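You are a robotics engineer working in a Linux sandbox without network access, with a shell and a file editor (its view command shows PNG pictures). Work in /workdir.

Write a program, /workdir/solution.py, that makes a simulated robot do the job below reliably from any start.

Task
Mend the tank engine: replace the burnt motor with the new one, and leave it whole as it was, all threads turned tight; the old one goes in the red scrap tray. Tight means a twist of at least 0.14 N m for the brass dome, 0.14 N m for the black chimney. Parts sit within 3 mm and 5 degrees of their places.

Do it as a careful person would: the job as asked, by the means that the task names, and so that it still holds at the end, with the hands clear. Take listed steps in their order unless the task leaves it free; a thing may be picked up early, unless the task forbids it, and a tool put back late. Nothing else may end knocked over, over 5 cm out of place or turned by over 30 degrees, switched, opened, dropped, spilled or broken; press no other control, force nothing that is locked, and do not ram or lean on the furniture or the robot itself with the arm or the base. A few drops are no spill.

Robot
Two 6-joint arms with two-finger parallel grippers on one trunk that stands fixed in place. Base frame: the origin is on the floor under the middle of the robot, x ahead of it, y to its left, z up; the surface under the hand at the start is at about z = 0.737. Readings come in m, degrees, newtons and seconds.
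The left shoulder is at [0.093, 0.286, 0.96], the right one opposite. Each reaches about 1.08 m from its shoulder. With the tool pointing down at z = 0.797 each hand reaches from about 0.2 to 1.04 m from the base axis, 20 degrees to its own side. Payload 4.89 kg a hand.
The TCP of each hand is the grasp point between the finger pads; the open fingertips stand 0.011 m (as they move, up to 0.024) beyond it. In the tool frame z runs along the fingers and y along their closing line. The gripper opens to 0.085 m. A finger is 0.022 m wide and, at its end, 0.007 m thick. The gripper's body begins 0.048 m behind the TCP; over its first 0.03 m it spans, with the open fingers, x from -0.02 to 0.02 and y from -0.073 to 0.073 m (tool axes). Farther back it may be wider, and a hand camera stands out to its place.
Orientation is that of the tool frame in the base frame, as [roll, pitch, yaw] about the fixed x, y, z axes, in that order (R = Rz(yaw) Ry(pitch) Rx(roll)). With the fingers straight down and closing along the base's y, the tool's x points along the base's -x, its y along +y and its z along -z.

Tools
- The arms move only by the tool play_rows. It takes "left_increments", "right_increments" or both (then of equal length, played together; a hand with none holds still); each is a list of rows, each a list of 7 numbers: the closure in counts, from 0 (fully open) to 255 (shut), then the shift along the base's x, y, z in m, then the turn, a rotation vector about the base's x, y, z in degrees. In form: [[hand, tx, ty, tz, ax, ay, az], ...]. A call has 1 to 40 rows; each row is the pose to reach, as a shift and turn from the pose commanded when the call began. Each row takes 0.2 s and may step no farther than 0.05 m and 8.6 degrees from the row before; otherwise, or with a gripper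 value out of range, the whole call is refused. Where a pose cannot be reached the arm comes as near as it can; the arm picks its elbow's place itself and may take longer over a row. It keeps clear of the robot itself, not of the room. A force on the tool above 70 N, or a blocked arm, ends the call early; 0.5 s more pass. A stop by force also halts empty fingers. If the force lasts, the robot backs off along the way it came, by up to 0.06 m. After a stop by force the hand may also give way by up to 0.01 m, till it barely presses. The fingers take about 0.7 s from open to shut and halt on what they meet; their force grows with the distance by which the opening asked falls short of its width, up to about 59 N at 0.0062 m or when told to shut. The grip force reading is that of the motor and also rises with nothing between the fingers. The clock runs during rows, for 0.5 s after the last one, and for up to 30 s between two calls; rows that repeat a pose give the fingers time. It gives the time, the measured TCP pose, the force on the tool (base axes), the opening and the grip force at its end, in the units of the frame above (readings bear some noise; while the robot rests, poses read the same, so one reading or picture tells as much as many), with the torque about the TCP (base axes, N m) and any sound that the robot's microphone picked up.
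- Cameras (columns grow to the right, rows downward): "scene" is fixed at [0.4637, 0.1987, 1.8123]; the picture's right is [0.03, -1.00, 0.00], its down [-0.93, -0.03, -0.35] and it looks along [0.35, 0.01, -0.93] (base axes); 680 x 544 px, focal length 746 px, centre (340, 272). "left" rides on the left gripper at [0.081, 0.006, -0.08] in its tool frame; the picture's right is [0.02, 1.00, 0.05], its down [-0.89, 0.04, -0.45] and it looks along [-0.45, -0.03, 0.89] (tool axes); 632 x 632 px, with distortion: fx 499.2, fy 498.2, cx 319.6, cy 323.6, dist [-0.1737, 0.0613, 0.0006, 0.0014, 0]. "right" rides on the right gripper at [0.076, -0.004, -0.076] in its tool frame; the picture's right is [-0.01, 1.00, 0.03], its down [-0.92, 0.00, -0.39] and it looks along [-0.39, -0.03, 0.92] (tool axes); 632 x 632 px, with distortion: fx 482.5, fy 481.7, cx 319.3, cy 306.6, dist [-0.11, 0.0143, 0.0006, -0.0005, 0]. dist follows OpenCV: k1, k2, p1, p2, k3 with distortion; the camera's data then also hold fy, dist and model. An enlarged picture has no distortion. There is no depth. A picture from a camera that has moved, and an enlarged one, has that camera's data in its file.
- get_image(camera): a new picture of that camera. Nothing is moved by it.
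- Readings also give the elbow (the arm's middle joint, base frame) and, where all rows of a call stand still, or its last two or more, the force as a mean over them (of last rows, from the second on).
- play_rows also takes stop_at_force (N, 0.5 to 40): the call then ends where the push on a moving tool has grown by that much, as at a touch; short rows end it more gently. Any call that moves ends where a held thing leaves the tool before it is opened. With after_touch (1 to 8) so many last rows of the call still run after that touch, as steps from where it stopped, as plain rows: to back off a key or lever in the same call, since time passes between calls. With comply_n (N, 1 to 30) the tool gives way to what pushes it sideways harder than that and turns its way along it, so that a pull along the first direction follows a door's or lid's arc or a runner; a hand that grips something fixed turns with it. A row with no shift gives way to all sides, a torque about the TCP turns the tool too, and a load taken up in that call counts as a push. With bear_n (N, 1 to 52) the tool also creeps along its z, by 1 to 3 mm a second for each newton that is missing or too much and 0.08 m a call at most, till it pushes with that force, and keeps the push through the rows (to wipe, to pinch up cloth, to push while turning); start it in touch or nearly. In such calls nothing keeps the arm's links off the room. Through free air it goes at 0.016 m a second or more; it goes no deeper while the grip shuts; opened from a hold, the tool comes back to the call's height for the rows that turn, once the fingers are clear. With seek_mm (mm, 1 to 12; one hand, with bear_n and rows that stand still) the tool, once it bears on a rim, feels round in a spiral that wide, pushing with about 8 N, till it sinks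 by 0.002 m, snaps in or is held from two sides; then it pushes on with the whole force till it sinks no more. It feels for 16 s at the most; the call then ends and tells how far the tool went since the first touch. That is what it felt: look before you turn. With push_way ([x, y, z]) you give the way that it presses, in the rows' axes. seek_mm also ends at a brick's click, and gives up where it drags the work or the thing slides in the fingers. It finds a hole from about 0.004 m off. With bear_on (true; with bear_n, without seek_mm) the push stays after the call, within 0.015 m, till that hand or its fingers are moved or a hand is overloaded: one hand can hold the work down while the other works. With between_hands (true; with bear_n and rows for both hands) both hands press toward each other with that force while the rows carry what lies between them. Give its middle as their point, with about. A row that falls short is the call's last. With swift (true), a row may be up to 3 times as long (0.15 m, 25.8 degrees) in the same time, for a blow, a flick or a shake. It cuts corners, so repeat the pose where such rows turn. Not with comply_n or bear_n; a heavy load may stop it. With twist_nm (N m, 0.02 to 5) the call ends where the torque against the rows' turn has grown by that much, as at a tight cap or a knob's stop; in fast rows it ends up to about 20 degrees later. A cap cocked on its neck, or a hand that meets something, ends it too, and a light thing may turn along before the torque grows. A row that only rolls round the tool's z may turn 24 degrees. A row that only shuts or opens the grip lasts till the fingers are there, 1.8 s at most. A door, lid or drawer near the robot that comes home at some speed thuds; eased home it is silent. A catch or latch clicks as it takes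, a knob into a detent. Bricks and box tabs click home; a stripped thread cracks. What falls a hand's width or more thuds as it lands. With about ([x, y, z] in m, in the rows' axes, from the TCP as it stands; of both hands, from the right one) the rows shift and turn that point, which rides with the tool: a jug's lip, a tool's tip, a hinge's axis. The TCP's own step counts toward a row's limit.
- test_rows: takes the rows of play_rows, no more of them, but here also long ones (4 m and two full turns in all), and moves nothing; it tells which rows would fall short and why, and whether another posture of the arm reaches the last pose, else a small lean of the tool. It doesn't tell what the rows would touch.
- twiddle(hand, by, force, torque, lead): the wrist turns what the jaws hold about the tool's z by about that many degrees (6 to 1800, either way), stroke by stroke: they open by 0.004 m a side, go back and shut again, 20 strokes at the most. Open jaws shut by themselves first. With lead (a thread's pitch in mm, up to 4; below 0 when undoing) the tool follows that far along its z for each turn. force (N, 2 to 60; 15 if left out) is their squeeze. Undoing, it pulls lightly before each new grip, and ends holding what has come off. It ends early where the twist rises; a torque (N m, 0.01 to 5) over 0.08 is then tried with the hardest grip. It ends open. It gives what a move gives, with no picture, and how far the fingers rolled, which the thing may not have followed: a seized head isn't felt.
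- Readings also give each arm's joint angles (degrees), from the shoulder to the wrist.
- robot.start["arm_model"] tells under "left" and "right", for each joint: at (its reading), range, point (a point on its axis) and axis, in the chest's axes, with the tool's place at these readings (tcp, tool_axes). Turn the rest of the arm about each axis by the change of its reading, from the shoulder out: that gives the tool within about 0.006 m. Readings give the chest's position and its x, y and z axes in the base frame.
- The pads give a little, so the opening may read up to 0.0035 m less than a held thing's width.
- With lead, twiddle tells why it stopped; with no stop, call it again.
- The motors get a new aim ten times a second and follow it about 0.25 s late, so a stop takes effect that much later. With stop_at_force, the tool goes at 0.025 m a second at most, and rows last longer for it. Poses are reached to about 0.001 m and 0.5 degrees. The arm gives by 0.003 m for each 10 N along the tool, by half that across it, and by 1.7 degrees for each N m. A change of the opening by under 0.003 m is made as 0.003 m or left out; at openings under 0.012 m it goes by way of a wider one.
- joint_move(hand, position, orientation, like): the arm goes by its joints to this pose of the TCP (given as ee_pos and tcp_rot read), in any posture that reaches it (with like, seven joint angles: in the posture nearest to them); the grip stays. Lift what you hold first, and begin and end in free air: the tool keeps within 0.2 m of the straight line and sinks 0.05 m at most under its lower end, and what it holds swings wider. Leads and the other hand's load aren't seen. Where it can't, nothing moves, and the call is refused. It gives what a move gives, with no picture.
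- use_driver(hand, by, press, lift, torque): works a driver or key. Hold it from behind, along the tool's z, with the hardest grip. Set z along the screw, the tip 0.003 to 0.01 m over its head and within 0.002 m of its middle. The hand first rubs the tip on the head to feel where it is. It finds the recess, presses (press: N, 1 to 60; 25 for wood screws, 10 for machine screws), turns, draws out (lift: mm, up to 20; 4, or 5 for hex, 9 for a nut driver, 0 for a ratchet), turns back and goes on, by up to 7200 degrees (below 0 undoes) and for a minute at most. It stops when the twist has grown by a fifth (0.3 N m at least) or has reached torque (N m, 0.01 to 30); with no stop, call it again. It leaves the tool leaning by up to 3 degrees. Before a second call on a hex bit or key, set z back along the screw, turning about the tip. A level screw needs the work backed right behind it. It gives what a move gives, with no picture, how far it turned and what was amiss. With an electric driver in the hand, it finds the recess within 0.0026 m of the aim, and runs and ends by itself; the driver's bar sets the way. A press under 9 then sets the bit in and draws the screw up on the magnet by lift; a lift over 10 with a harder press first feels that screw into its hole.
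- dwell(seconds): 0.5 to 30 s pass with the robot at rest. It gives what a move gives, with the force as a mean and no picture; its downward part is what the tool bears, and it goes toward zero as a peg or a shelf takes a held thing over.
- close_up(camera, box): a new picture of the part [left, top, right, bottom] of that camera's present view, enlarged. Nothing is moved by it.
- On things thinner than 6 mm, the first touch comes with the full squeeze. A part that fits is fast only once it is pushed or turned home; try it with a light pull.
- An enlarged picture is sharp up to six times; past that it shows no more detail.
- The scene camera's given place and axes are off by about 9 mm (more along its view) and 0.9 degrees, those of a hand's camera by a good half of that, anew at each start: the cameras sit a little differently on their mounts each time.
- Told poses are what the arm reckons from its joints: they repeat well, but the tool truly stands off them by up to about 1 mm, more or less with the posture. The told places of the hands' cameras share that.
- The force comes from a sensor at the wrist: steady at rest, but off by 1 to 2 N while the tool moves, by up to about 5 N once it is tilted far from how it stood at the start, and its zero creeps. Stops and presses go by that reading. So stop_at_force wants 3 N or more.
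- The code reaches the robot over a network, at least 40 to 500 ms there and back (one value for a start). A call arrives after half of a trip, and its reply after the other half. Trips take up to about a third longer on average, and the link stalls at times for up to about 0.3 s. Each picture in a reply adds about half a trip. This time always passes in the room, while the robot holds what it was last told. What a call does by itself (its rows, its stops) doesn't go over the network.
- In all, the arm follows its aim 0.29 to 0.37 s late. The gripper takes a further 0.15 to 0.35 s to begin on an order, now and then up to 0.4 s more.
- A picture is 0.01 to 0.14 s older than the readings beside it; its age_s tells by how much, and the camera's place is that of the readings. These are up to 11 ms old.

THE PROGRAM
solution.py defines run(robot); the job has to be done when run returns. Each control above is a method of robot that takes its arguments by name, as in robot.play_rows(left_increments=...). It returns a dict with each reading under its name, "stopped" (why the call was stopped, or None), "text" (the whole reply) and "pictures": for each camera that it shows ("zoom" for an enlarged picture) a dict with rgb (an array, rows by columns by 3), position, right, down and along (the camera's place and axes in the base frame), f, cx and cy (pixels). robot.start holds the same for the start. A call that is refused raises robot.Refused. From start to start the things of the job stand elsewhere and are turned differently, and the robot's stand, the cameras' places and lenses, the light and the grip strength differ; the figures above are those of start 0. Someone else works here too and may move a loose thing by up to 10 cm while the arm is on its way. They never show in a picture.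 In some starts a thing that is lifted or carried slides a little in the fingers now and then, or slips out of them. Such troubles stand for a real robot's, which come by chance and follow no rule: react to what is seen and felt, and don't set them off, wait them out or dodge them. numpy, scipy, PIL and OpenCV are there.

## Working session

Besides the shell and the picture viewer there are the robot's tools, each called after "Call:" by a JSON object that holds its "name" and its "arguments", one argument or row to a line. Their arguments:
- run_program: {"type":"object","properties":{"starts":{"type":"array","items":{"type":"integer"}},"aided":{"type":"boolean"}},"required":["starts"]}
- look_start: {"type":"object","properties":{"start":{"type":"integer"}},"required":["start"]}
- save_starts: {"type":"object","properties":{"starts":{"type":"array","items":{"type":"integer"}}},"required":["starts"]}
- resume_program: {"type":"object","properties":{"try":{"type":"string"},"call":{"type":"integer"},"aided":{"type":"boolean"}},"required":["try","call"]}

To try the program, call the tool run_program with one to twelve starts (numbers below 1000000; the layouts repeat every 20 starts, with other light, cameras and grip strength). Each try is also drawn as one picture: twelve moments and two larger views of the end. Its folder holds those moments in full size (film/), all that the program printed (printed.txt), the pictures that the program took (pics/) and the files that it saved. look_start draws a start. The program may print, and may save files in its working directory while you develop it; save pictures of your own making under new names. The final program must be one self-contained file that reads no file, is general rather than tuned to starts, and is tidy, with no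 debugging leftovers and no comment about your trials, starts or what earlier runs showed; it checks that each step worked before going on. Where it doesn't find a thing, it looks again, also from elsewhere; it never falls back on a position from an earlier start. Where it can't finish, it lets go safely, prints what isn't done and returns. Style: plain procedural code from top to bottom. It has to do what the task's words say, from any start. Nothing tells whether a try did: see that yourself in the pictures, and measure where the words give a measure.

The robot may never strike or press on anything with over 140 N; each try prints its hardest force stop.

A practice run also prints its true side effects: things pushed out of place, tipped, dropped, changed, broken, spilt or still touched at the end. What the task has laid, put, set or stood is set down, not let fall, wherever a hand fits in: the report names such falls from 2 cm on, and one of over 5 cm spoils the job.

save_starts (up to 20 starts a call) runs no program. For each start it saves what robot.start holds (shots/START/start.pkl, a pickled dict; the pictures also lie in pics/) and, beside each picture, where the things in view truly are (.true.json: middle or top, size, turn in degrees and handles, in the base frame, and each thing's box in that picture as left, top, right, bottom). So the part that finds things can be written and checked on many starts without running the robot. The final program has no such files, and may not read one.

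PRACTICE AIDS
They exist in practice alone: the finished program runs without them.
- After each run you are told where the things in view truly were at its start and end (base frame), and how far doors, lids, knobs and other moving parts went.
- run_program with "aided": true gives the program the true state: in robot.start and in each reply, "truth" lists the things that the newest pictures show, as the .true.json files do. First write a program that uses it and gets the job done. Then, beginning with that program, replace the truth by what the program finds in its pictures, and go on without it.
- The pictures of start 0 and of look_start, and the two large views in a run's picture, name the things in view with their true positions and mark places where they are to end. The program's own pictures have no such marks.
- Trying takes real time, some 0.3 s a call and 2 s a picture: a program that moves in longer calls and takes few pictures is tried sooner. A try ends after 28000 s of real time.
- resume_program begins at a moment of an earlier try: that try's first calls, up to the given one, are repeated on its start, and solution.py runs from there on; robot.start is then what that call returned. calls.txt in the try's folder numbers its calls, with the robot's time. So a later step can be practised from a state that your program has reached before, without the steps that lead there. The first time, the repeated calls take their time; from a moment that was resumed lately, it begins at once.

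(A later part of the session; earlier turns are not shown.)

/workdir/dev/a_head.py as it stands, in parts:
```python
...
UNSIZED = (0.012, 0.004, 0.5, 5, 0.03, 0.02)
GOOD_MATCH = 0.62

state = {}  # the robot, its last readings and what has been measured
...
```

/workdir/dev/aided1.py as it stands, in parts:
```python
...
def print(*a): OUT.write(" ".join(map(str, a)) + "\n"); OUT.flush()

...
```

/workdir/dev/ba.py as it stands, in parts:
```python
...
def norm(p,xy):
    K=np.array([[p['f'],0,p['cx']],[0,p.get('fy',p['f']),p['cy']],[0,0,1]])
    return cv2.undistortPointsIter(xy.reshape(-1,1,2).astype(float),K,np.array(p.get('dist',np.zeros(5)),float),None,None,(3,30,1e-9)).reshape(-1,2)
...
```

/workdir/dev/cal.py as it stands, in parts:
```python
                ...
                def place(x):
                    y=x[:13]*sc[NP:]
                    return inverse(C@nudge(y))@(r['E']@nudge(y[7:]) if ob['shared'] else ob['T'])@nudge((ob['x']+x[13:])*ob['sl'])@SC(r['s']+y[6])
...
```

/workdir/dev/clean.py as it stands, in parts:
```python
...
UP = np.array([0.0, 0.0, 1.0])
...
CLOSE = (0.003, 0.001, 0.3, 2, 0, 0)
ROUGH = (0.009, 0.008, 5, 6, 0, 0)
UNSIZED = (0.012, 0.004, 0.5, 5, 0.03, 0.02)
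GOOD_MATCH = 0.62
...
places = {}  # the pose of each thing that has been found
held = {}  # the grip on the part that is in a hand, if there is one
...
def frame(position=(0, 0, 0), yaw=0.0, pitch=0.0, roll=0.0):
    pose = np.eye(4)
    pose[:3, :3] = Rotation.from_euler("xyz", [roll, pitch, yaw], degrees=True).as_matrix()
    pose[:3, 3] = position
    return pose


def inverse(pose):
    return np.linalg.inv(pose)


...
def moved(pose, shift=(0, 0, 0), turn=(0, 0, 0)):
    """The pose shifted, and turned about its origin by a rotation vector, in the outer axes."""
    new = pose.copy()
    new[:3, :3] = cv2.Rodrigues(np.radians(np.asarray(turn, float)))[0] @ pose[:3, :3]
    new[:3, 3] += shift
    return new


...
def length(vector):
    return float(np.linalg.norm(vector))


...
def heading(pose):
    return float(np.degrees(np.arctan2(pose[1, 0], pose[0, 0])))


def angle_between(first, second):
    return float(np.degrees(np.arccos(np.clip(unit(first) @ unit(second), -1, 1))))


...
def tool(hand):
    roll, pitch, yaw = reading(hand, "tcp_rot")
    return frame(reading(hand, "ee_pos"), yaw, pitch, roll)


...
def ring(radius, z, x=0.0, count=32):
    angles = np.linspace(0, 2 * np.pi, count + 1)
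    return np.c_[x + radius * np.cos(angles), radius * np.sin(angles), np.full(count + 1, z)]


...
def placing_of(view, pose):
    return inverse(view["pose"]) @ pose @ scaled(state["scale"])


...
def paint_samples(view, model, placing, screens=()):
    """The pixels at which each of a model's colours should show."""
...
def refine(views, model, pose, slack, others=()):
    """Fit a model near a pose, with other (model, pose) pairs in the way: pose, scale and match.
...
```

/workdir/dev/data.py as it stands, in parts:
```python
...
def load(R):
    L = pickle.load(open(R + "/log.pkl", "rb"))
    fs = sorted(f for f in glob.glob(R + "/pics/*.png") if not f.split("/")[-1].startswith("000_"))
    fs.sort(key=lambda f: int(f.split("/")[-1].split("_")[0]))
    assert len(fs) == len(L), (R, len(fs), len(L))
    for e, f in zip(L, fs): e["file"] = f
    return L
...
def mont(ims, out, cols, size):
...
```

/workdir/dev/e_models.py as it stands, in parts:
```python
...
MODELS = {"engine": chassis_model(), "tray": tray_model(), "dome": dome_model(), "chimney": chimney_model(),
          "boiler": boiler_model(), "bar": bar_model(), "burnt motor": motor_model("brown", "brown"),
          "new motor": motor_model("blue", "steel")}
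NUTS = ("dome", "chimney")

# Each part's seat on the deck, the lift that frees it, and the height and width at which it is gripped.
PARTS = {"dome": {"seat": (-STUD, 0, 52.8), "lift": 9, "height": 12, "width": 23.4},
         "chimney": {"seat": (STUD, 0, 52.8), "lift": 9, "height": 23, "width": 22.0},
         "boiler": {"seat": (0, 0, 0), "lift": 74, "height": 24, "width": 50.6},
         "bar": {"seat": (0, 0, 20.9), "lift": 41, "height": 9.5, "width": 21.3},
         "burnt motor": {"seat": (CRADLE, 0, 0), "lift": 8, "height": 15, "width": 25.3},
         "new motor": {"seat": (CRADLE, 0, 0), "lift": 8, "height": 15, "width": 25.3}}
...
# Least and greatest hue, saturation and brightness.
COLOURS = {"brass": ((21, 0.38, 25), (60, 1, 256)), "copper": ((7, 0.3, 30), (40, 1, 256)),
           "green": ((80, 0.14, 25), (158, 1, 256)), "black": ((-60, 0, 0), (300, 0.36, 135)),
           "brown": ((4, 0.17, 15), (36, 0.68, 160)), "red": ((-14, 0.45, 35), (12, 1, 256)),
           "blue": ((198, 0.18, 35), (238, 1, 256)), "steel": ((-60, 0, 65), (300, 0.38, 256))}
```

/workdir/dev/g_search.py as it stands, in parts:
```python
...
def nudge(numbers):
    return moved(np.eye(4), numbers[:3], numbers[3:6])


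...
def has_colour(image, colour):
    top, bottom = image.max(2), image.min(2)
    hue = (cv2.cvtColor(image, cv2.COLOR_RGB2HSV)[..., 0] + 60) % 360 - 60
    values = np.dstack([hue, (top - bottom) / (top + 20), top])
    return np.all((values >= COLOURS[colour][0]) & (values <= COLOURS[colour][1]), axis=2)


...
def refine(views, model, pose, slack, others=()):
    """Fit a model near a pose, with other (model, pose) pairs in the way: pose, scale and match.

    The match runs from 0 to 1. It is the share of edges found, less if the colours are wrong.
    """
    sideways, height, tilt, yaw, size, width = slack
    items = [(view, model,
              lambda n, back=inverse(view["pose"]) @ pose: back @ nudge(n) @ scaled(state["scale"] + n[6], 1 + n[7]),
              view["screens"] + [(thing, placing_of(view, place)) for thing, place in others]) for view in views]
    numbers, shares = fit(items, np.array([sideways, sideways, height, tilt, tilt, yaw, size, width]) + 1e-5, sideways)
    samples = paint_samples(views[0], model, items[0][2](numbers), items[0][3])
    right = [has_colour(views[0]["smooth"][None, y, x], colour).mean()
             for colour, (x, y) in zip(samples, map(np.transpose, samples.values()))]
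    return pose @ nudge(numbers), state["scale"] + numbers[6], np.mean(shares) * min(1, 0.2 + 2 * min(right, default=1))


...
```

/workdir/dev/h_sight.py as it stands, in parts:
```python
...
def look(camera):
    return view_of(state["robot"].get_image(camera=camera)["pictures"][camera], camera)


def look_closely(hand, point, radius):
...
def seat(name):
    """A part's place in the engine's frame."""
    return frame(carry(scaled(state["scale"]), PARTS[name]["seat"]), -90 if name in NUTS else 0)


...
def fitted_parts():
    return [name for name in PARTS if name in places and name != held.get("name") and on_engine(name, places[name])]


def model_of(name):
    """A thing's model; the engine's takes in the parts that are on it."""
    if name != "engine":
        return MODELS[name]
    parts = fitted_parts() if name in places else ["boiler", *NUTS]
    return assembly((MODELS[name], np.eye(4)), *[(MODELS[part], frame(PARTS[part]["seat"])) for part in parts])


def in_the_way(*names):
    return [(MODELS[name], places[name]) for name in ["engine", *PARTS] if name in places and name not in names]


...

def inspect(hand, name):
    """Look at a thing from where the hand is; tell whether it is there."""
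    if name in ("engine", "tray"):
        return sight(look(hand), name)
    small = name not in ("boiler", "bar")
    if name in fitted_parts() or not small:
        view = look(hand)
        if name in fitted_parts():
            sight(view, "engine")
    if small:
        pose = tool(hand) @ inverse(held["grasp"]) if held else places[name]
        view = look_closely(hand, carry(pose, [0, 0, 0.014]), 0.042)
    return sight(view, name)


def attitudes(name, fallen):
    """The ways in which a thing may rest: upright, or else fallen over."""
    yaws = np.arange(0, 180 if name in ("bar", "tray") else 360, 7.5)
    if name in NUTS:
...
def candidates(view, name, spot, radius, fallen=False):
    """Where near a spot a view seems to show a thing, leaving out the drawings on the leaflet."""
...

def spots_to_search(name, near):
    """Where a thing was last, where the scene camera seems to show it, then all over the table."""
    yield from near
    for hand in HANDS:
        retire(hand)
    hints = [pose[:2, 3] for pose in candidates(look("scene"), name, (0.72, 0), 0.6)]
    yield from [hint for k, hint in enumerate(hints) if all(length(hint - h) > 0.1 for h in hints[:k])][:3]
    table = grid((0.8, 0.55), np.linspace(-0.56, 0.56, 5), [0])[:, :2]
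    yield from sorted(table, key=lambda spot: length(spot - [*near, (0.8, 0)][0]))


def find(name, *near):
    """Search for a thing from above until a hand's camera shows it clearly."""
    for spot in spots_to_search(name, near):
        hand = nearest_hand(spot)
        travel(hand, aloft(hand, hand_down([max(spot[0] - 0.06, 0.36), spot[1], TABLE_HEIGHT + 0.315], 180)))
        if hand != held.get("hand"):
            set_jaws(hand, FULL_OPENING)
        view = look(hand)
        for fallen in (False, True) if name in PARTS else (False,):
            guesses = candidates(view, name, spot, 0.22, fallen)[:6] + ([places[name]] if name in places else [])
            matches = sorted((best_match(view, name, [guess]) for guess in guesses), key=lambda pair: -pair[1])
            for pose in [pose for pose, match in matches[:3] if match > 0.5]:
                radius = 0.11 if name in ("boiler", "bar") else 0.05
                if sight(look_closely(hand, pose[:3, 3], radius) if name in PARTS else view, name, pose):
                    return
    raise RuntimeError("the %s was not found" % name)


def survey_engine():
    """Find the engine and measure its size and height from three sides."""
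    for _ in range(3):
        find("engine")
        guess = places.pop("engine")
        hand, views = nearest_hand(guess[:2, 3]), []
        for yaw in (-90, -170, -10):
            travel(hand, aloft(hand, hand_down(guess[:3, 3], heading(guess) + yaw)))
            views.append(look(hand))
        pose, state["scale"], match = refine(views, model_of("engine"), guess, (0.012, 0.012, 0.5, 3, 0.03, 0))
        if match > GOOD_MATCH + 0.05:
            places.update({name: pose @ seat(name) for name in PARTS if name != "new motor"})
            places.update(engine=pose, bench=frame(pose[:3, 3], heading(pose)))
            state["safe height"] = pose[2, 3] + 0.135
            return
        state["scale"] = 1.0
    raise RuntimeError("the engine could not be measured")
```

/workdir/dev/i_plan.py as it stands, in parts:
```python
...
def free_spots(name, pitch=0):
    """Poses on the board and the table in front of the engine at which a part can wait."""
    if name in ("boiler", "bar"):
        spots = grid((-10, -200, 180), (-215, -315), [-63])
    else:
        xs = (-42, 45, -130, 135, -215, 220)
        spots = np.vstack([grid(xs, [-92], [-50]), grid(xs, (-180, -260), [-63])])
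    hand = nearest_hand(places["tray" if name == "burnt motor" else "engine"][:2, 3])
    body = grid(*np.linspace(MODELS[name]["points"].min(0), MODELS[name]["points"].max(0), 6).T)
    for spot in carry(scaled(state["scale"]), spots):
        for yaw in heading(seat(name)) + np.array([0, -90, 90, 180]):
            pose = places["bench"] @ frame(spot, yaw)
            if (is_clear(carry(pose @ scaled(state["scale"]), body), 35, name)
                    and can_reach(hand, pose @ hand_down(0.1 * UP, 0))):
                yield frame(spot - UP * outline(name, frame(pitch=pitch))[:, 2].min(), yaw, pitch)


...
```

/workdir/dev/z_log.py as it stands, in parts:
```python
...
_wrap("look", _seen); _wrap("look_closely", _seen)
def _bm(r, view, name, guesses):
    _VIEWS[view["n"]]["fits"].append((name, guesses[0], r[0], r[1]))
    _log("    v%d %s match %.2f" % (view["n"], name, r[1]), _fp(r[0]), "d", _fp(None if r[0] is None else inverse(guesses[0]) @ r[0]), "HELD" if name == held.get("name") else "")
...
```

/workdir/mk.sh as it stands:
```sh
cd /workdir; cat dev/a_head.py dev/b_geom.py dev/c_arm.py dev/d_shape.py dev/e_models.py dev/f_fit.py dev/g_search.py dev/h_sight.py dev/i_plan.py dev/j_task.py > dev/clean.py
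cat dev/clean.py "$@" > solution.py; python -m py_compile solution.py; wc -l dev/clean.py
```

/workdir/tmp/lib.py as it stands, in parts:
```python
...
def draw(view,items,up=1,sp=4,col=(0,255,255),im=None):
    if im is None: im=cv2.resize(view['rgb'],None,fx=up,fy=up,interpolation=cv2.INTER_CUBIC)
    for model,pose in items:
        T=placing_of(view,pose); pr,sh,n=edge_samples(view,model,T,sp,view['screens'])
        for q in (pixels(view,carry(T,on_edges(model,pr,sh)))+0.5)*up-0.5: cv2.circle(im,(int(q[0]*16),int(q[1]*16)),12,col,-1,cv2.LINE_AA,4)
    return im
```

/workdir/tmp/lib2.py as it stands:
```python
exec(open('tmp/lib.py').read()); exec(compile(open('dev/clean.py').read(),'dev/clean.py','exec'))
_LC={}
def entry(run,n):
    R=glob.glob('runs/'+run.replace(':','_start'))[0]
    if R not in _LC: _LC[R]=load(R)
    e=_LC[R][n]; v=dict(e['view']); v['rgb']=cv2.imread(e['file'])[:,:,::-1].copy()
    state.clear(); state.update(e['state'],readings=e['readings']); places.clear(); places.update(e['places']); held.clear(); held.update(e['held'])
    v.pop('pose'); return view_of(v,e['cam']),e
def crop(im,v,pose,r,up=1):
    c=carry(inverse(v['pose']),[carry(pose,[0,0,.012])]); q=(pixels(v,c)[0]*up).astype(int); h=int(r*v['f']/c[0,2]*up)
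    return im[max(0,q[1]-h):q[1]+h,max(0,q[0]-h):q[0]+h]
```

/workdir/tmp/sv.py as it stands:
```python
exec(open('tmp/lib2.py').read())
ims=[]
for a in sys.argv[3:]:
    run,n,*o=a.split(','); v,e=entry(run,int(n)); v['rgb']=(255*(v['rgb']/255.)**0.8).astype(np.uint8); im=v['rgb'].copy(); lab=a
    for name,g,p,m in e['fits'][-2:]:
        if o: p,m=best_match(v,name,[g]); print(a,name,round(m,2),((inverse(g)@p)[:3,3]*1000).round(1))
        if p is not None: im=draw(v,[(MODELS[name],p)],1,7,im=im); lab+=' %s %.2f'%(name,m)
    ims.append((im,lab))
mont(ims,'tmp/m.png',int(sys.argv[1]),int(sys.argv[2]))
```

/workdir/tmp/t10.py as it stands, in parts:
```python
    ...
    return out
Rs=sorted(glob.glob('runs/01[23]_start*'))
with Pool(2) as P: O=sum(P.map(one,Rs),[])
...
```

```bash
cd /workdir && python - <<'E'
s=open('dev/h_sight.py').read()
a=s.index('def in_the_way'); b=s.index('def inspect')
s=s[:a]+'''def places_with(name, pose):
    """All places as they are with one thing at this pose; the engine takes its parts along."""
    riders = fitted_parts() if name == "engine" else []
    return {**places, **{part: pose @ inverse(places[name]) @ places[part] for part in riders}, name: pose}


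def best_match(view, name, guess):
    """The pose near a guess at which a thing matches a view best, and that match."""
    if held:
        places[held["name"]] = tool(held["hand"]) @ inverse(held["grasp"])
    others = [(MODELS[thing], pose) for thing, pose in places_with(name, guess).items()
              if thing not in (name, "bench", "tray")]
    if name == "tray" or "engine" not in places:
        pose, _, match = refine([view], model_of(name), guess, UNSIZED, others)
        return pose, match
    close, rough = (refine([view], MODELS[name], guess, slack, others) for slack in (CLOSE, ROUGH))
    pose, _, match = rough if rough[2] > close[2] + (0.15 if name == "engine" else 0.02) else close
    return pose, match


def sight(view, name, guess=None):
    """Note where a thing is in a view, if it is about where it is thought to be."""
    pose, match = best_match(view, name, places[name] if guess is None else guess)
    if match < GOOD_MATCH:
        return False
    if name == held.get("name"):
        held["grasp"] = inverse(pose) @ view["tool"]
    places.update(places_with(name, pose))
    return True


'''+s[b:]
s=s.replace("best_match(view, name, [guess])","best_match(view, name, guess)")
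open('dev/h_sight.py','w').write(s)
s=open('dev/z_log.py').read()
s=s.replace("def _bm(r, view, name, guesses):","def _bm(r, view, name, guess):\n    guesses=[guess]")
open('dev/z_log.py','w').write(s)
s=open('tmp/sv.py').read().replace("name,[g])","name,g)"); open('tmp/sv.py','w').write(s)
E
grep -n "FINE" dev/[a-j]_*.py; sh mk.sh dev/z_log.py
cat > tmp/t12.py <<'E'
exec(open('tmp/lib2.py').read())
import pickle
from multiprocessing import Pool
def rel(a,b):
    d=inverse(a)@b; return np.r_[d[:3,3]*1000,Rotation.from_matrix(d[:3,:3]).as_rotvec(degrees=True)]
def hsv(image):
    top, bottom = image.max(2), image.min(2)
    hue = (cv2.cvtColor(image, cv2.COLOR_RGB2HSV)[..., 0] + 60) % 360 - 60
    return np.dstack([hue, (top - bottom) / (top + 20), top])[0]
def bare(name):
    return dict(MODELS[name],paint=[])
def one(R):
    rng=np.random.default_rng(0)
    run=R[5:].replace('_start',':'); L=load(R); out=[]
    for n,e in enumerate(L):
        if 'bench' not in e['places'] or len(e['fits'])>2: continue
        v,e=entry(run,n)
        for name,g,p,m in e['fits']:
            if name=='engine': sight(v,name); pose,m=best_match(v,name,places[name])
            else:
                full=MODELS[name]; MODELS[name]=bare(name); pose,m=best_match(v,name,g); MODELS[name]=full
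            others=[(MODELS[t], placing_of(v,q)) for t, q in places_with(name, pose).items() if t not in (name, "bench", "tray")]
            S=paint_samples(v,MODELS[name],placing_of(v,pose),v['screens']+others)
            cols={c:hsv(v['smooth'][None,s[:,1],s[:,0]]) for c,s in S.items()}
            negs=[]
            if name!=held.get('name') and name!='engine':
              for k in range(2):
                a=rng.uniform(0,6.28); d=rng.uniform(0.012,0.035 if name not in('boiler','bar','tray') else 0.09); g2=moved(pose,[d*np.cos(a),d*np.sin(a),0])
                p1,m1=best_match(v,name,g2)
                full=MODELS[name]; MODELS[name]=bare(name); p2,m2=best_match(v,name,g2); MODELS[name]=full
                negs.append((d,length((p1-pose)[:3,3]),m1,length((p2-pose)[:3,3]),m2))
            out.append(dict(run=run,n=n,name=name,m=m,cols=cols,negs=negs,held=name==held.get('name'),seat=rel(places['engine']@seat(name),pose) if name in PARTS else None))
    return out
Rs=sorted(glob.glob('runs/01[23]_start*'))
with Pool(2) as P: O=sum(P.map(one,Rs),[])
pickle.dump(O,open('tmp/t12.pkl','wb'))
E
time python tmp/t12.py; cat > tmp/t13.py <<'E'
import pickle,numpy as np
np.set_printoptions(suppress=True,precision=2,linewidth=200,floatmode='fixed')
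O=pickle.load(open('tmp/t12.pkl','rb'))
for name in sorted({o['name'] for o in O}):
    X=[o for o in O if o['name']==name]; m=np.array([o['m'] for o in X])
    print(name,len(X),'true m',np.percentile(m,[0,2,10,50]))
    N=np.array([n for o in X for n in o['negs']])
    if len(N): print('   neg colour',np.percentile(N[N[:,1]>0.004,2],[50,90,97,100]),'bare',np.percentile(N[N[:,3]>0.004,4],[50,90,97,100]))
    S=np.array([o['seat'] for o in X if o['seat'] is not None and not o['held'] and np.linalg.norm(o['seat'][:3])<8])
    if len(S): print('   seat',len(S),S.mean(0)[:5],S.std(0)[:5],'max',np.linalg.norm(S[:,:3],axis=1).max().round(1))
    for c in sorted({c for o in X for c in o['cols']}):
        a=np.array([np.median(o['cols'][c],0) for o in X if c in o['cols'] and o['m']>0.7])
        print('     ',c,a.min(0),np.median(a,0),a.max(0))
E
python tmp/t13.py
```

```text
dev/a_head.py:23:FINE = (0.001, 0.0005, 0.1, 0.5, 0, 0)
1187 dev/clean.py
bar 73 true m [0.87 0.88 0.93 0.97]
   neg colour [0.16 0.44 0.63 0.74] bare [0.46 0.75 0.81 0.85]
   seat 30 [-0.17  0.11 -0.39 -0.12  0.30] [0.52 0.29 0.48 0.38 0.32] max 2.3
      brass [29.94  0.50 79.17] [ 38.12   0.66 117.48] [ 44.17   0.74 170.21]
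boiler 90 true m [0.35 0.72 0.78 0.86]
   neg colour [0.11 0.38 0.52 0.59] bare [0.36 0.58 0.66 0.71]
   seat 28 [ 0.15 -0.09  0.35  0.04 -0.11] [0.46 0.23 0.25 0.12 0.24] max 1.2
      black [-10.48   0.06  25.53] [25.80  0.19 41.38] [44.56  0.35 72.01]
      green [85.62  0.27 27.15] [107.91   0.40  73.83] [128.62   0.49 129.85]
burnt motor 40 true m [0.91 0.91 0.93 0.98]
   neg colour [0.26 0.51 0.60 0.65] bare [0.30 0.51 0.60 0.65]
   seat 14 [ 0.08 -0.05  0.22  0.03 -0.02] [0.23 0.09 0.06 0.04 0.04] max 0.7
      brown [14.71  0.25 67.55] [21.89  0.37 95.47] [ 28.80   0.49 141.00]
chimney 73 true m [0.87 0.90 0.94 0.98]
   neg colour [0.09 0.24 0.28 0.36] bare [0.27 0.34 0.37 0.42]
   seat 30 [-0.10 -0.08  0.25 -0.05  0.09] [0.36 0.26 0.39 0.15 0.12] max 1.1
      black [14.53  0.04 17.39] [29.13  0.19 80.34] [ 39.92   0.30 154.28]
      copper [11.82  0.02 54.61] [ 24.79   0.67 186.20] [ 60.37   0.81 254.61]
dome 77 true m [0.89 0.91 0.94 0.97]
   neg colour [0.09 0.25 0.28 0.36] bare [0.27 0.37 0.41 0.46]
   seat 30 [0.10 0.09 0.30 0.03 0.05] [0.22 0.14 0.44 0.13 0.11] max 2.1
      brass [22.59  0.48 41.81] [ 36.74   0.64 116.78] [ 48.90   0.74 222.02]
engine 331 true m [0.77 0.83 0.88 0.94]
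      black [-26.50   0.02  19.15] [30.80  0.14 49.97] [236.92   0.32 112.30]
new motor 86 true m [0.59 0.61 0.86 0.96]
   neg colour [0.09 0.52 0.71 0.86] bare [0.32 0.60 0.77 0.86]
   seat 22 [ 0.28  0.10  0.52  0.07 -0.24] [0.47 0.42 0.49 0.21 0.43] max 2.2
      blue [208.42   0.17  54.66] [216.38   0.53 170.90] [251.81   0.66 236.68]
      steel [ 9.28  0.00 82.91] [ 34.77   0.14 157.73] [162.22   0.43 254.77]
tray 16 true m [0.85 0.87 0.91 0.97]
   neg colour [0.30 0.65 0.67 0.70] bare [0.39 0.66 0.68 0.70]
      red [ -2.42   0.69 139.17] [  5.82   0.74 165.60] [ 13.79   0.89 210.67]
real	1m19.630s
user	2m20.907s
sys	0m0.494s
```

```bash
cd /workdir && cat > tmp/t14.py <<'E'
import pickle,numpy as np
np.set_printoptions(suppress=True,precision=3,linewidth=200,floatmode='fixed')
O=pickle.load(open('tmp/t12.pkl','rb'))
for o in O:
    if o['m']<0.85 and o['name'] not in('boiler','engine') or o['m']<0.74: print(o['run'],o['n'],o['name'],round(o['m'],2),o['held'])
for o in O:
    for n in o['negs']:
        if n[1]>0.004 and n[2]>0.62: print('neg',o['run'],o['n'],o['name'],round(o['m'],2),np.array(n))
for o in O:
    if o['seat'] is not None and not o['held'] and 1.3<np.linalg.norm(o['seat'][:3])<8: print('seat',o['run'],o['n'],o['name'],round(o['m'],2),o['seat'].round(1))
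E
python tmp/t14.py
```

```text
012:40 13 new motor 0.84 False
013:43 32 new motor 0.59 False
013:43 33 new motor 0.59 False
013:43 34 new motor 0.78 False
013:43 59 boiler 0.74 False
013:45 28 tray 0.85 False
013:45 41 boiler 0.68 False
013:52 13 new motor 0.67 False
013:55 13 new motor 0.62 False
013:58 14 new motor 0.79 False
013:58 22 boiler 0.73 False
013:58 50 boiler 0.35 True
013:58 66 boiler 0.73 False
neg 012:40 33 new motor 0.97 [0.013 0.010 0.645 0.010 0.645]
neg 012:40 45 bar 0.98 [0.020 0.016 0.736 0.016 0.736]
neg 012:42 22 bar 0.99 [0.042 0.036 0.651 0.036 0.651]
neg 012:42 30 new motor 0.98 [0.013 0.020 0.809 0.020 0.809]
neg 013:41 13 new motor 0.89 [0.012 0.012 0.800 0.012 0.800]
neg 013:41 26 tray 0.99 [0.037 0.018 0.635 0.018 0.635]
neg 013:41 26 tray 0.99 [0.038 0.018 0.628 0.018 0.628]
neg 013:41 34 bar 0.95 [0.016 0.014 0.675 0.014 0.675]
neg 013:43 27 burnt motor 0.97 [0.026 0.015 0.647 0.015 0.647]
neg 013:43 28 tray 0.96 [0.031 0.023 0.661 0.023 0.661]
neg 013:45 13 new motor 0.87 [0.012 0.011 0.668 0.011 0.668]
neg 013:45 28 tray 0.85 [0.031 0.019 0.650 0.019 0.650]
neg 013:55 30 tray 0.98 [0.031 0.012 0.632 0.012 0.632]
neg 013:56 13 new motor 0.97 [0.012 0.009 0.671 0.009 0.671]
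neg 013:56 26 tray 0.97 [0.038 0.016 0.703 0.016 0.703]
neg 013:57 22 bar 0.98 [0.042 0.042 0.693 0.042 0.693]
neg 013:58 14 new motor 0.79 [0.012 0.019 0.859 0.019 0.859]
neg 013:59 26 tray 0.98 [0.031 0.018 0.657 0.018 0.657]
seat 013:43 46 new motor 0.97 [ 1.300 -0.500  1.700  0.200 -1.300 -0.200]
seat 013:55 17 dome 0.98 [-0.200  0.100  1.400  0.100 -0.100 -0.100]
seat 013:55 19 dome 0.99 [ 0.200 -0.100  2.100  0.100 -0.000 -0.100]
seat 013:56 37 new motor 0.96 [ 1.300 -0.300  1.700  0.400 -1.300 -0.600]
seat 013:56 44 new motor 0.95 [ 1.400  0.500  1.500  0.700 -1.200  0.100]
seat 013:58 39 bar 0.97 [-1.800  0.600 -1.300 -0.600 -0.100 -0.100]
seat 013:58 40 bar 0.91 [-1.400  0.500 -1.300 -0.400  0.800 -0.100]
seat 013:58 44 bar 0.87 [-1.200  0.200 -1.100 -0.300  1.000 -0.200]
```

```bash
cd /workdir && python tmp/sv.py 4 450 013:52,13,r 013:55,13,r 013:58,14,r 013:41,13,r 013:43,32,r 013:43,46,r 013:56,37,r 013:56,44,r
```

```text
013:52,13,r new motor 0.67 [-0.8 -0.8 -2.9]
013:55,13,r new motor 0.62 [ 0.5  0.7 -1.3]
013:58,14,r new motor 0.79 [ 0.7 -0.7 -0.6]
013:41,13,r new motor 0.89 [-0.1  0.  -0.8]
013:43,32,r new motor 0.59 [ 0.5  0.3 -0.2]
013:43,46,r new motor 0.97 [-0.6 -0.  -0.8]
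013:56,37,r new motor 0.96 [-0.8  0.1 -0.8]
013:56,44,r new motor 0.95 [-0.7 -0.1 -0.7]
```

View /workdir/tmp/m.png

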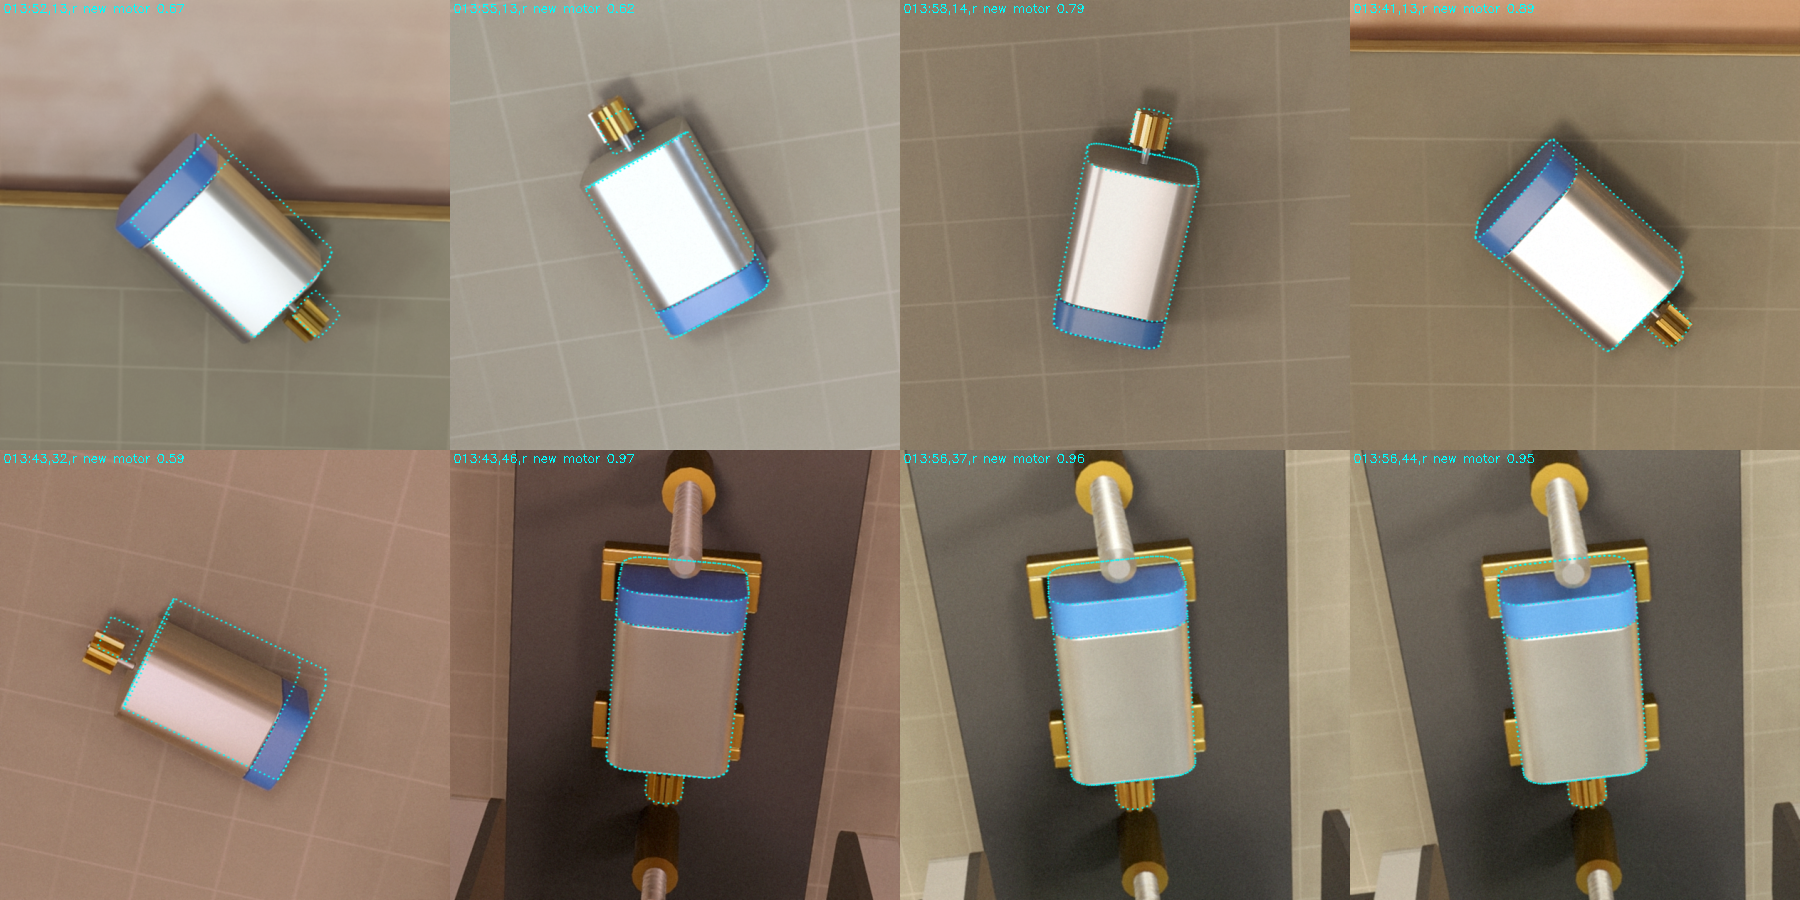

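```bash
cd /workdir && python - <<'E'
def sub(f,a,b):
    s=open('dev/'+f).read(); assert s.count(a)==1,(f,a,s.count(a)); open('dev/'+f,'w').write(s.replace(a,b))
sub('h_sight.py','''    if name == "tray" or "engine" not in places:
        pose, _, match = refine([view], model_of(name), guess, UNSIZED, others)
        return pose, match
    close, rough = (refine([view], MODELS[name], guess, slack, others) for slack in (CLOSE, ROUGH))
    pose, _, match = rough if rough[2] > close[2] + (0.15 if name == "engine" else 0.02) else close
    return pose, match
''','''    if name == "tray" or "engine" not in places:
        pose, _, match = refine([view], model_of(name), guess, UNSIZED, others)
        return pose, match
    starts = [(guess, CLOSE), (guess, ROUGH)] + [(moved(guess, s), CLOSE) for s in ring(0.004, 0, count=6)[1:]]
    best_pose, best = guess, 0.0
    for start, slack in starts:
        pose, _, match = refine([view], MODELS[name], start, slack, others)
        if match > best + (0.15 if name == "engine" else 0.03):
            best_pose, best = pose, match
    return best_pose, best
''')
sub('h_sight.py','if match < GOOD_MATCH:','if match < GOOD_MATCH[name]:')
sub('h_sight.py','if match > GOOD_MATCH + 0.05:','if match > GOOD_MATCH["engine"]:')
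sub('a_head.py','FINE = (0.001, 0.0005, 0.1, 0.5, 0, 0)\n','')
sub('a_head.py','GOOD_MATCH = 0.62\n','''
# The share of a thing's edges that a picture has to show for it to count as seen.
GOOD_MATCH = {"engine": 0.67, "tray": 0.74, "dome": 0.62, "chimney": 0.62, "boiler": 0.63, "bar": 0.78,
              "burnt motor": 0.75, "new motor": 0.75}
''')
sub('g_search.py','''    return np.all((values >= COLOURS[colour][0]) & (values <= COLOURS[colour][1]), axis=2)
''','''    glare = (top > 245) & (colour in METALS)
    return glare | np.all((values >= COLOURS[colour][0]) & (values <= COLOURS[colour][1]), axis=2)
''')
sub('g_search.py','''    return pose @ nudge(numbers), state["scale"] + numbers[6], np.mean(shares) * min(1, 0.2 + 2 * min(right, default=1))
''','''    match = np.mean(shares) * min(1, 0.7 + 0.75 * min(right, default=1))
    return pose @ nudge(numbers), state["scale"] + numbers[6], match
''')
s=open('dev/e_models.py').read(); a=s.index('COLOURS = ')
s=s[:a]+'''COLOURS = {"brass": ((18, 0.36, 25), (60, 1, 256)), "copper": ((5, 0.3, 30), (42, 1, 256)),
           "green": ((72, 0.14, 20), (158, 1, 256)), "black": ((-60, 0, 0), (300, 0.43, 150)),
           "brown": ((4, 0.17, 15), (36, 0.68, 170)), "red": ((-14, 0.48, 35), (18, 1, 256)),
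           "blue": ((196, 0.14, 35), (256, 1, 256)), "steel": ((-60, 0, 60), (300, 0.48, 256))}
METALS = ("brass", "copper", "steel")
'''
open('dev/e_models.py','w').write(s)
E
cat > tmp/ed.py <<'E'
def sub(f,a,b):
    s=open('/workdir/dev/'+f).read(); assert s.count(a)==1,(f,a,s.count(a)); open('/workdir/dev/'+f,'w').write(s.replace(a,b))
E
sh mk.sh dev/z_log.py; cat tmp/t1.py; (time python tmp/t12.py) 2>&1 | grep real; python tmp/t13.py | grep -v "^      "; python tmp/t14.py | grep -v "^neg"
```

```text
1196 dev/clean.py
exec(open('tmp/lib.py').read())
state['scale']=0.985
for n in range(int(sys.argv[1]),int(sys.argv[2])):
    st=pickle.load(open('shots/%d/start.pkl'%n,'rb')); v=vw(st['pictures']['scene']); T=truths(n,'scene'); TA=truths(n); o='%2d'%n
    for name,m,z,tn in(('eng',WHOLE,0.80,'saddle tank boiler'),('mot',MODELS['new motor'],0.75,'new motor'),('tray',MODELS['tray'],0.75,'red scrap tray')):
        t=time.time(); P=search(v,m,[frame(yaw=a) for a in np.arange(0,360,7.5)],np.array([.75,0,z]),0.55); t=time.time()-t
        R=[refine([v],m,p,(0.012 if name!='mot' else .004,.01,1,5,0.03*(name!='mot'),0.02*(name=='tray'))) for p in P]
        d=[length(r[0][:2,3]-TA[tn]['centre'][:2]) if tn in TA else 9 for r in R]
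        o+=' | %s%s %.1fs '%(name,'' if tn in T else '?',t)+' '.join('%s%.2f'%('*' if e<.05 else '',r[2]) for r,e in zip(R,d))
    print(o,flush=True)
real	3m50.502s
bar 73 true m [0.85 0.88 0.92 0.97]
   neg colour [0.39 0.55 0.65 0.74] bare [0.47 0.75 0.81 0.85]
   seat 30 [-0.19  0.11 -0.36 -0.11  0.23] [0.57 0.29 0.43 0.38 0.27] max 2.3
boiler 90 true m [0.35 0.72 0.77 0.86]
   neg colour [0.30 0.48 0.56 0.59] bare [0.36 0.60 0.66 0.72]
   seat 28 [ 0.17 -0.10  0.37  0.04 -0.12] [0.49 0.23 0.28 0.12 0.22] max 1.8
burnt motor 40 true m [0.91 0.91 0.93 0.98]
   neg colour [0.29 0.51 0.60 0.65] bare [0.30 0.51 0.60 0.65]
   seat 14 [ 0.08 -0.05  0.22  0.03 -0.02] [0.23 0.09 0.06 0.04 0.04] max 0.7
chimney 73 true m [0.87 0.90 0.94 0.98]
   neg colour [0.21 0.28 0.33 0.37] bare [0.27 0.34 0.37 0.42]
   seat 30 [-0.10 -0.08  0.25 -0.05  0.09] [0.36 0.26 0.39 0.15 0.12] max 1.1
dome 77 true m [0.89 0.91 0.94 0.97]
   neg colour [0.21 0.30 0.35 0.41] bare [0.28 0.37 0.41 0.46]
   seat 30 [0.10 0.09 0.30 0.03 0.05] [0.22 0.14 0.44 0.13 0.11] max 2.1
engine 331 true m [0.77 0.83 0.88 0.94]
new motor 86 true m [0.59 0.61 0.86 0.96]
   neg colour [0.25 0.54 0.71 0.86] bare [0.33 0.60 0.77 0.86]
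   seat 22 [ 0.28  0.10  0.52  0.07 -0.24] [0.47 0.42 0.49 0.21 0.43] max 2.2
tray 16 true m [0.85 0.87 0.91 0.97]
   neg colour [0.34 0.66 0.68 0.70] bare [0.39 0.66 0.68 0.70]
012:40 13 new motor 0.84 False
013:43 32 new motor 0.59 False
013:43 33 new motor 0.59 False
013:43 34 new motor 0.78 False
013:43 59 boiler 0.74 False
013:45 28 tray 0.85 False
013:45 41 boiler 0.68 False
013:52 13 new motor 0.67 False
013:55 13 new motor 0.62 False
013:58 14 new motor 0.79 False
013:58 22 boiler 0.73 False
013:58 50 boiler 0.35 True
013:58 66 boiler 0.73 False
seat 013:43 46 new motor 0.97 [ 1.300 -0.500  1.700  0.200 -1.300 -0.200]
seat 013:45 40 bar 0.9 [-1.700 -0.200 -0.800  0.200 -0.200  0.500]
seat 013:52 45 boiler 0.75 [ 1.400 -0.500  1.100 -0.100  0.100 -0.000]
seat 013:55 17 dome 0.98 [-0.200  0.100  1.400  0.100 -0.100 -0.100]
seat 013:55 19 dome 0.99 [ 0.200 -0.100  2.100  0.100 -0.000 -0.100]
seat 013:56 37 new motor 0.96 [ 1.300 -0.300  1.700  0.400 -1.300 -0.600]
seat 013:56 44 new motor 0.95 [ 1.400  0.500  1.500  0.700 -1.200  0.100]
seat 013:58 39 bar 0.97 [-1.800  0.600 -1.300 -0.600 -0.100 -0.100]
seat 013:58 40 bar 0.91 [-1.400  0.500 -1.300 -0.400  0.800 -0.100]
```

```bash
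cd /workdir && cat > tmp/t15.py <<'E'
exec(open('tmp/lib2.py').read())
def fp(P): return "(%.1f %.1f %.1f | %.1f t%.1f)" % (*(P[:3, 3] * 1000), heading(P), angle_between(P[:3, 2], UP))
for run,n in(('013:52',13),('013:55',13),('013:58',14),('012:40',13),('013:43',32),('013:43',34)):
    v,e=entry(run,n); name,g,p,m=e['fits'][0]; B=inverse(places['bench'])
    print(run,n,'guess',fp(B@g),'old',fp(B@p),round(m,2),'scale %.3f'%state['scale'])
    v,e=entry(run,n-1 if run!='013:43' else 31)
    print('    ',' '.join('%s>%s %.2f'%(fp(B@g),fp(B@p),m) for _,g,p,m in e['fits'][:2] if p is not None))
E
python tmp/t15.py
```

```text
013:52 13 guess (221.7 -113.2 -60.5 | -41.2 t7.7) old (220.4 -113.0 -63.3 | -40.4 t9.7) 0.67 scale 0.951
     (223.3 -116.4 -55.0 | -44.3 t0.0)>(221.7 -113.2 -60.5 | -41.2 t7.7) 0.84 (223.3 -116.4 -55.0 | -36.8 t0.0)>(222.2 -114.6 -57.7 | -39.7 t5.9) 0.67
013:55 13 guess (214.3 -6.7 -57.4 | 108.9 t10.0) old (213.4 -6.2 -58.7 | 107.7 t10.7) 0.62 scale 0.949
     (210.8 -10.0 -55.0 | 105.6 t0.0)>(214.3 -6.8 -56.9 | 108.1 t10.1) 0.86 (210.8 -10.0 -55.0 | 113.1 t0.0)>(214.3 -6.7 -57.4 | 108.9 t10.0) 0.90
013:58 14 guess (205.3 -60.6 -49.5 | 74.9 t3.4) old (206.2 -60.2 -50.1 | 73.9 t3.0) 0.79 scale 0.958
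     (205.6 -58.4 -55.0 | 73.8 t0.0)>(205.3 -60.6 -49.5 | 74.9 t3.4) 0.86 (205.6 -58.4 -55.0 | 81.3 t0.0)>(204.8 -57.4 -55.5 | 75.4 t4.4) 0.74
012:40 13 guess (251.4 -99.8 -53.5 | 95.7 t2.3) old (249.8 -100.6 -52.4 | 96.3 t1.2) 0.84 scale 1.012
     (248.1 -99.1 -55.0 | 90.2 t0.0)>(251.4 -99.8 -53.5 | 95.7 t2.3) 0.89 (248.1 -99.1 -55.0 | 97.7 t0.0)>(251.5 -99.8 -53.6 | 96.0 t2.6) 0.88
013:43 32 guess (161.5 -41.5 -50.7 | 169.5 t2.7) old (161.0 -41.6 -50.8 | 167.5 t2.8) 0.59 scale 0.952
     (162.1 -40.3 -55.0 | 165.8 t0.0)>(161.3 -41.5 -50.6 | 167.5 t3.0) 0.84 (162.1 -40.3 -55.0 | 173.3 t0.0)>(161.5 -41.5 -50.7 | 169.5 t2.7) 0.84
013:43 34 guess (160.9 -49.2 -41.8 | 170.6 t88.9) old (160.0 -49.3 -40.3 | 167.1 t79.0) 0.78 scale 0.952
     (162.1 -40.3 -55.0 | 165.8 t0.0)>(161.3 -41.5 -50.6 | 167.5 t3.0) 0.84 (162.1 -40.3 -55.0 | 173.3 t0.0)>(161.5 -41.5 -50.7 | 169.5 t2.7) 0.84
```

```bash
cd /workdir && python - <<'E'
exec(open('tmp/ed.py').read())
s=open('dev/h_sight.py').read()
a=s.index('def best_match'); b=s.index('def inspect')
s=s[:a]+'''def best_match(view, name, starts):
    """The pose at which a thing matches a view best, sought from (pose, slack) pairs; and that match."""
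    if held:
        places[held["name"]] = tool(held["hand"]) @ inverse(held["grasp"])
    sized = name != "tray" and "engine" in places
    model = MODELS[name] if sized else model_of(name)
    best_pose, best = None, 0.0
    for start, slack in starts:
        others = [(MODELS[thing], pose) for thing, pose in places_with(name, start).items()
                  if thing not in (name, "bench", "tray")]
        pose, _, match = refine([view], model, start, slack if sized else UNSIZED, others)
        if match > best + (0.15 if name == "engine" else 0.03):
            best_pose, best = pose, match
    return best_pose, best


def sight(view, name, *guesses):
    """Note where a thing is in a view, if it is near a guess or near its last place."""
    guesses, in_hand = guesses or [places[name]], name == held.get("name")
    starts = [(guesses[0], CLOSE)] + [(guess, LEVEL) for guess in guesses]
    starts += [(moved(guesses[0], shift), LEVEL) for shift in ring(0.004, 0, count=4)[1:]]
    starts += [(guess, ROUGH) for guess in guesses]
    starts += [(view["tool"] @ frame(pitch=swing) @ inverse(held["grasp"]), ROUGH)
               for swing in (-10, 10, -20, 20, -30, 30) if in_hand]
    pose, match = best_match(view, name, starts)
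    if match < GOOD_MATCH[name]:
        return False
    if in_hand:
        held["grasp"] = inverse(pose) @ view["tool"]
    places.update(places_with(name, pose))
    return True


'''+s[b:]
open('dev/h_sight.py','w').write(s)
sub('h_sight.py','''        view = look(hand)
        for fallen in (False, True) if name in PARTS else (False,):
            guesses = candidates(view, name, spot, 0.22, fallen)[:6] + ([places[name]] if name in places else [])
            matches = sorted((best_match(view, name, guess) for guess in guesses), key=lambda pair: -pair[1])
            for pose in [pose for pose, match in matches[:3] if match > 0.5]:
                radius = 0.11 if name in ("boiler", "bar") else 0.05
                if sight(look_closely(hand, pose[:3, 3], radius) if name in PARTS else view, name, pose):
                    return
''','''        view = look(hand)
        guesses = [places[name]] if name in places else []
        for fallen in (False, True) if name in PARTS else (False,):
            guesses += candidates(view, name, spot, 0.22, fallen)[:6]
        matches = [best_match(view, name, [(guess, LEVEL)]) for guess in guesses]
        poses = [pose for pose, match in sorted(matches, key=lambda pair: -pair[1]) if match > 0.5]
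        for group in clusters(poses, 0.03)[:3]:
            if name in PARTS:
                view = look_closely(hand, group[0][:3, 3], 0.11 if name in LONG_PARTS else 0.05)
            if sight(view, name, *group):
                return
''')
sub('h_sight.py','''    hints = [pose[:2, 3] for pose in candidates(look("scene"), name, (0.72, 0), 0.6)]
    yield from [hint for k, hint in enumerate(hints) if all(length(hint - h) > 0.1 for h in hints[:k])][:3]
''','''    for group in clusters(candidates(look("scene"), name, (0.72, 0), 0.6), 0.1)[:3]:
        yield group[0][:2, 3]
''')
sub('h_sight.py','''def spots_to_search''','''def clusters(poses, radius):
    """The poses in groups that lie together, in the order given."""
    groups = []
    while poses:
        near = [length((pose - poses[0])[:2, 3]) < radius for pose in poses]
        groups.append([pose for pose, is_near in zip(poses, near) if is_near])
        poses = [pose for pose, is_near in zip(poses, near) if not is_near]
    return groups


def spots_to_search''')
sub('h_sight.py','small = name not in ("boiler", "bar")','small = name not in LONG_PARTS')
sub('i_plan.py','if name in ("boiler", "bar"):','if name in LONG_PARTS:')
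sub('e_models.py','NUTS = ("dome", "chimney")\n','NUTS, LONG_PARTS = ("dome", "chimney"), ("boiler", "bar")\n')
sub('a_head.py','ROUGH =','LEVEL = (0.005, 0.008, 0.3, 6, 0, 0)\nROUGH =')
sub('z_log.py',"def _bm(r, view, name, guess):\n    guesses=[guess]","def _bm(r, view, name, starts):\n    guesses=[starts[0][0]]")
s=open('tmp/lib2.py').read()+'''
def bm(v,name,*g):
    global best_match
    keep=(dict(places),dict(held)); f=best_match; R=[]
    best_match=lambda *a:(R.append(f(*a)),R[-1])[1]
    sight(v,name,*g); best_match=f
    places.clear(); places.update(keep[0]); held.clear(); held.update(keep[1])
    if held: places[held["name"]] = tool(held["hand"]) @ inverse(held["grasp"])
    return (g[0] if R[0][0] is None else R[0][0]),R[0][1]
'''
open('tmp/lib2.py','w').write(s)
for f in('tmp/sv.py','tmp/t12.py'):
    s=open(f).read().replace('best_match(','bm('); open(f,'w').write(s)
E
sed -n '/^def inspect/,/^def attitudes/p' dev/h_sight.py; sh mk.sh dev/z_log.py
cat > tmp/t16.py <<'E'
exec(open('tmp/lib2.py').read())
def fp(P): return "(%.1f %.1f %.1f | %.1f t%.1f)" % (*(P[:3, 3] * 1000), heading(P), angle_between(P[:3, 2], UP))
for run,n,w in(('013:52',13,12),('013:55',13,12),('013:58',14,13),('012:40',13,12),('013:43',32,31),('013:41',13,12),('013:45',13,12)):
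    v,e=entry(run,w); name='new motor'; spot=e['fits'][0][1][:2,3]; B=inverse(places['bench']); t=time.time()
    guesses=[p for f in(0,1) for p in candidates(v,name,spot,0.22,f)[:6]]
    matches = [best_match(v, name, [(guess, LEVEL)]) for guess in guesses]
    poses = [pose for pose, match in sorted(matches, key=lambda pair: -pair[1]) if match > 0.5]
    G=clusters(poses,0.03); v,e=entry(run,n); p,m=bm(v,name,*G[0]); print(run,[len(g) for g in G],fp(B@p),round(m,2),round(time.time()-t,1))
v,e=entry('013:58',50); p,m=bm(v,'boiler',e['fits'][0][1]); print(fp(p),m)
E
python tmp/t16.py
```

```text
def inspect(hand, name):
    """Look at a thing from where the hand is; tell whether it is there."""
    if name in ("engine", "tray"):
        return sight(look(hand), name)
    small = name not in LONG_PARTS
    if name in fitted_parts() or not small:
        view = look(hand)
        if name in fitted_parts():
            sight(view, "engine")
    if small:
        pose = tool(hand) @ inverse(held["grasp"]) if held else places[name]
        view = look_closely(hand, carry(pose, [0, 0, 0.014]), 0.042)
    return sight(view, name)


def attitudes(name, fallen):
1214 dev/clean.py
013:52 [4] (224.6 -118.4 -48.3 | -42.8 t0.2) 0.87 1.5
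013:55 [4, 1] (211.8 -14.4 -45.0 | 106.9 t0.1) 0.93 2.1
013:58 [4] (205.8 -59.6 -50.5 | 73.9 t0.3) 0.88 2.0
012:40 [4] (249.9 -100.3 -53.0 | 96.1 t0.2) 0.86 1.5
013:43 [4] (160.0 -49.3 -40.4 | 167.2 t79.0) 0.8 1.5
013:41 [4] (237.8 -84.8 -52.4 | -42.1 t1.8) 0.9 1.5
013:45 [4] (187.1 3.0 -49.7 | 155.7 t0.0) 0.88 1.6
(699.6 -37.9 888.5 | -81.7 t32.4) 0.6856574503580728
```

```bash
cd /workdir && cat > tmp/t17.py <<'E'
exec(open('tmp/lib2.py').read())
def fp(P): return "(%.1f %.1f %.1f | %.1f t%.1f)" % (*(P[:3, 3] * 1000), heading(P), angle_between(P[:3, 2], UP))
ims=[]
for run,n,w in(('013:43',32,31),('013:52',13,12)):
    v,e=entry(run,w); name='new motor'; spot=e['fits'][0][1][:2,3]; B=inverse(places['bench']); t=time.time()
    guesses=[p for f in(0,1) for p in candidates(v,name,spot,0.22,f)[:6]]
    matches = [best_match(v, name, [(guess, LEVEL)]) for guess in guesses]
    poses = [pose for pose, match in sorted(matches, key=lambda pair: -pair[1]) if match > 0.5]
    G=clusters(poses,0.03); v,e=entry(run,n)
    for g in G[0]:
      for sl in (LEVEL,ROUGH):
        p,m=best_match(v,name,[(g,sl)]); print(fp(B@g),fp(B@p),round(m,2))
        if run=='013:43': ims.append((draw(v,[(MODELS[name],p)],1,7)[130:500,80:500],'%.2f'%m))
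mont(ims,'tmp/m.png',4,420)
E
python tmp/t17.py
```

```text
(161.3 -39.8 -56.2 | 166.8 t0.0) (160.8 -38.9 -59.0 | 166.5 t0.0) 0.58
(161.3 -39.8 -56.2 | 166.8 t0.0) (162.2 -37.0 -46.6 | 166.3 t6.5) 0.59
(161.7 -40.6 -53.8 | 169.5 t0.0) (162.4 -44.6 -43.4 | 167.0 t0.1) 0.53
(161.7 -40.6 -53.8 | 169.5 t0.0) (162.0 -38.2 -49.0 | 169.2 t4.4) 0.43
(159.7 -49.1 -41.9 | 165.9 t90.0) (160.2 -47.9 -39.1 | 166.4 t90.0) 0.69
(159.7 -49.1 -41.9 | 165.9 t90.0) (160.0 -49.3 -40.4 | 167.2 t79.0) 0.8
(158.3 -47.6 -43.2 | 158.4 t90.0) (157.5 -46.6 -46.3 | 158.5 t90.0) 0.35
(158.3 -47.6 -43.2 | 158.4 t90.0) (160.0 -49.3 -40.4 | 167.1 t79.0) 0.8
(230.8 -111.7 -40.6 | -44.3 t90.0) (230.8 -110.3 -44.3 | -44.3 t90.0) 0.61
(230.8 -111.7 -40.6 | -44.3 t90.0) (230.1 -110.2 -46.1 | -42.3 t84.9) 0.77
(228.8 -108.5 -43.4 | -36.9 t90.0) (228.2 -106.2 -49.4 | -37.0 t90.0) 0.37
(228.8 -108.5 -43.4 | -36.9 t90.0) (228.4 -106.7 -52.4 | -40.5 t83.0) 0.76
(223.9 -117.3 -52.9 | -39.6 t0.0) (224.6 -118.4 -48.3 | -42.8 t0.2) 0.87
(223.9 -117.3 -52.9 | -39.6 t0.0) (224.6 -118.3 -49.2 | -42.8 t1.7) 0.9
(222.9 -118.6 -52.2 | -43.0 t0.0) (224.6 -118.4 -48.3 | -42.8 t0.2) 0.87
(222.9 -118.6 -52.2 | -43.0 t0.0) (224.6 -118.3 -49.2 | -42.8 t1.7) 0.9
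```

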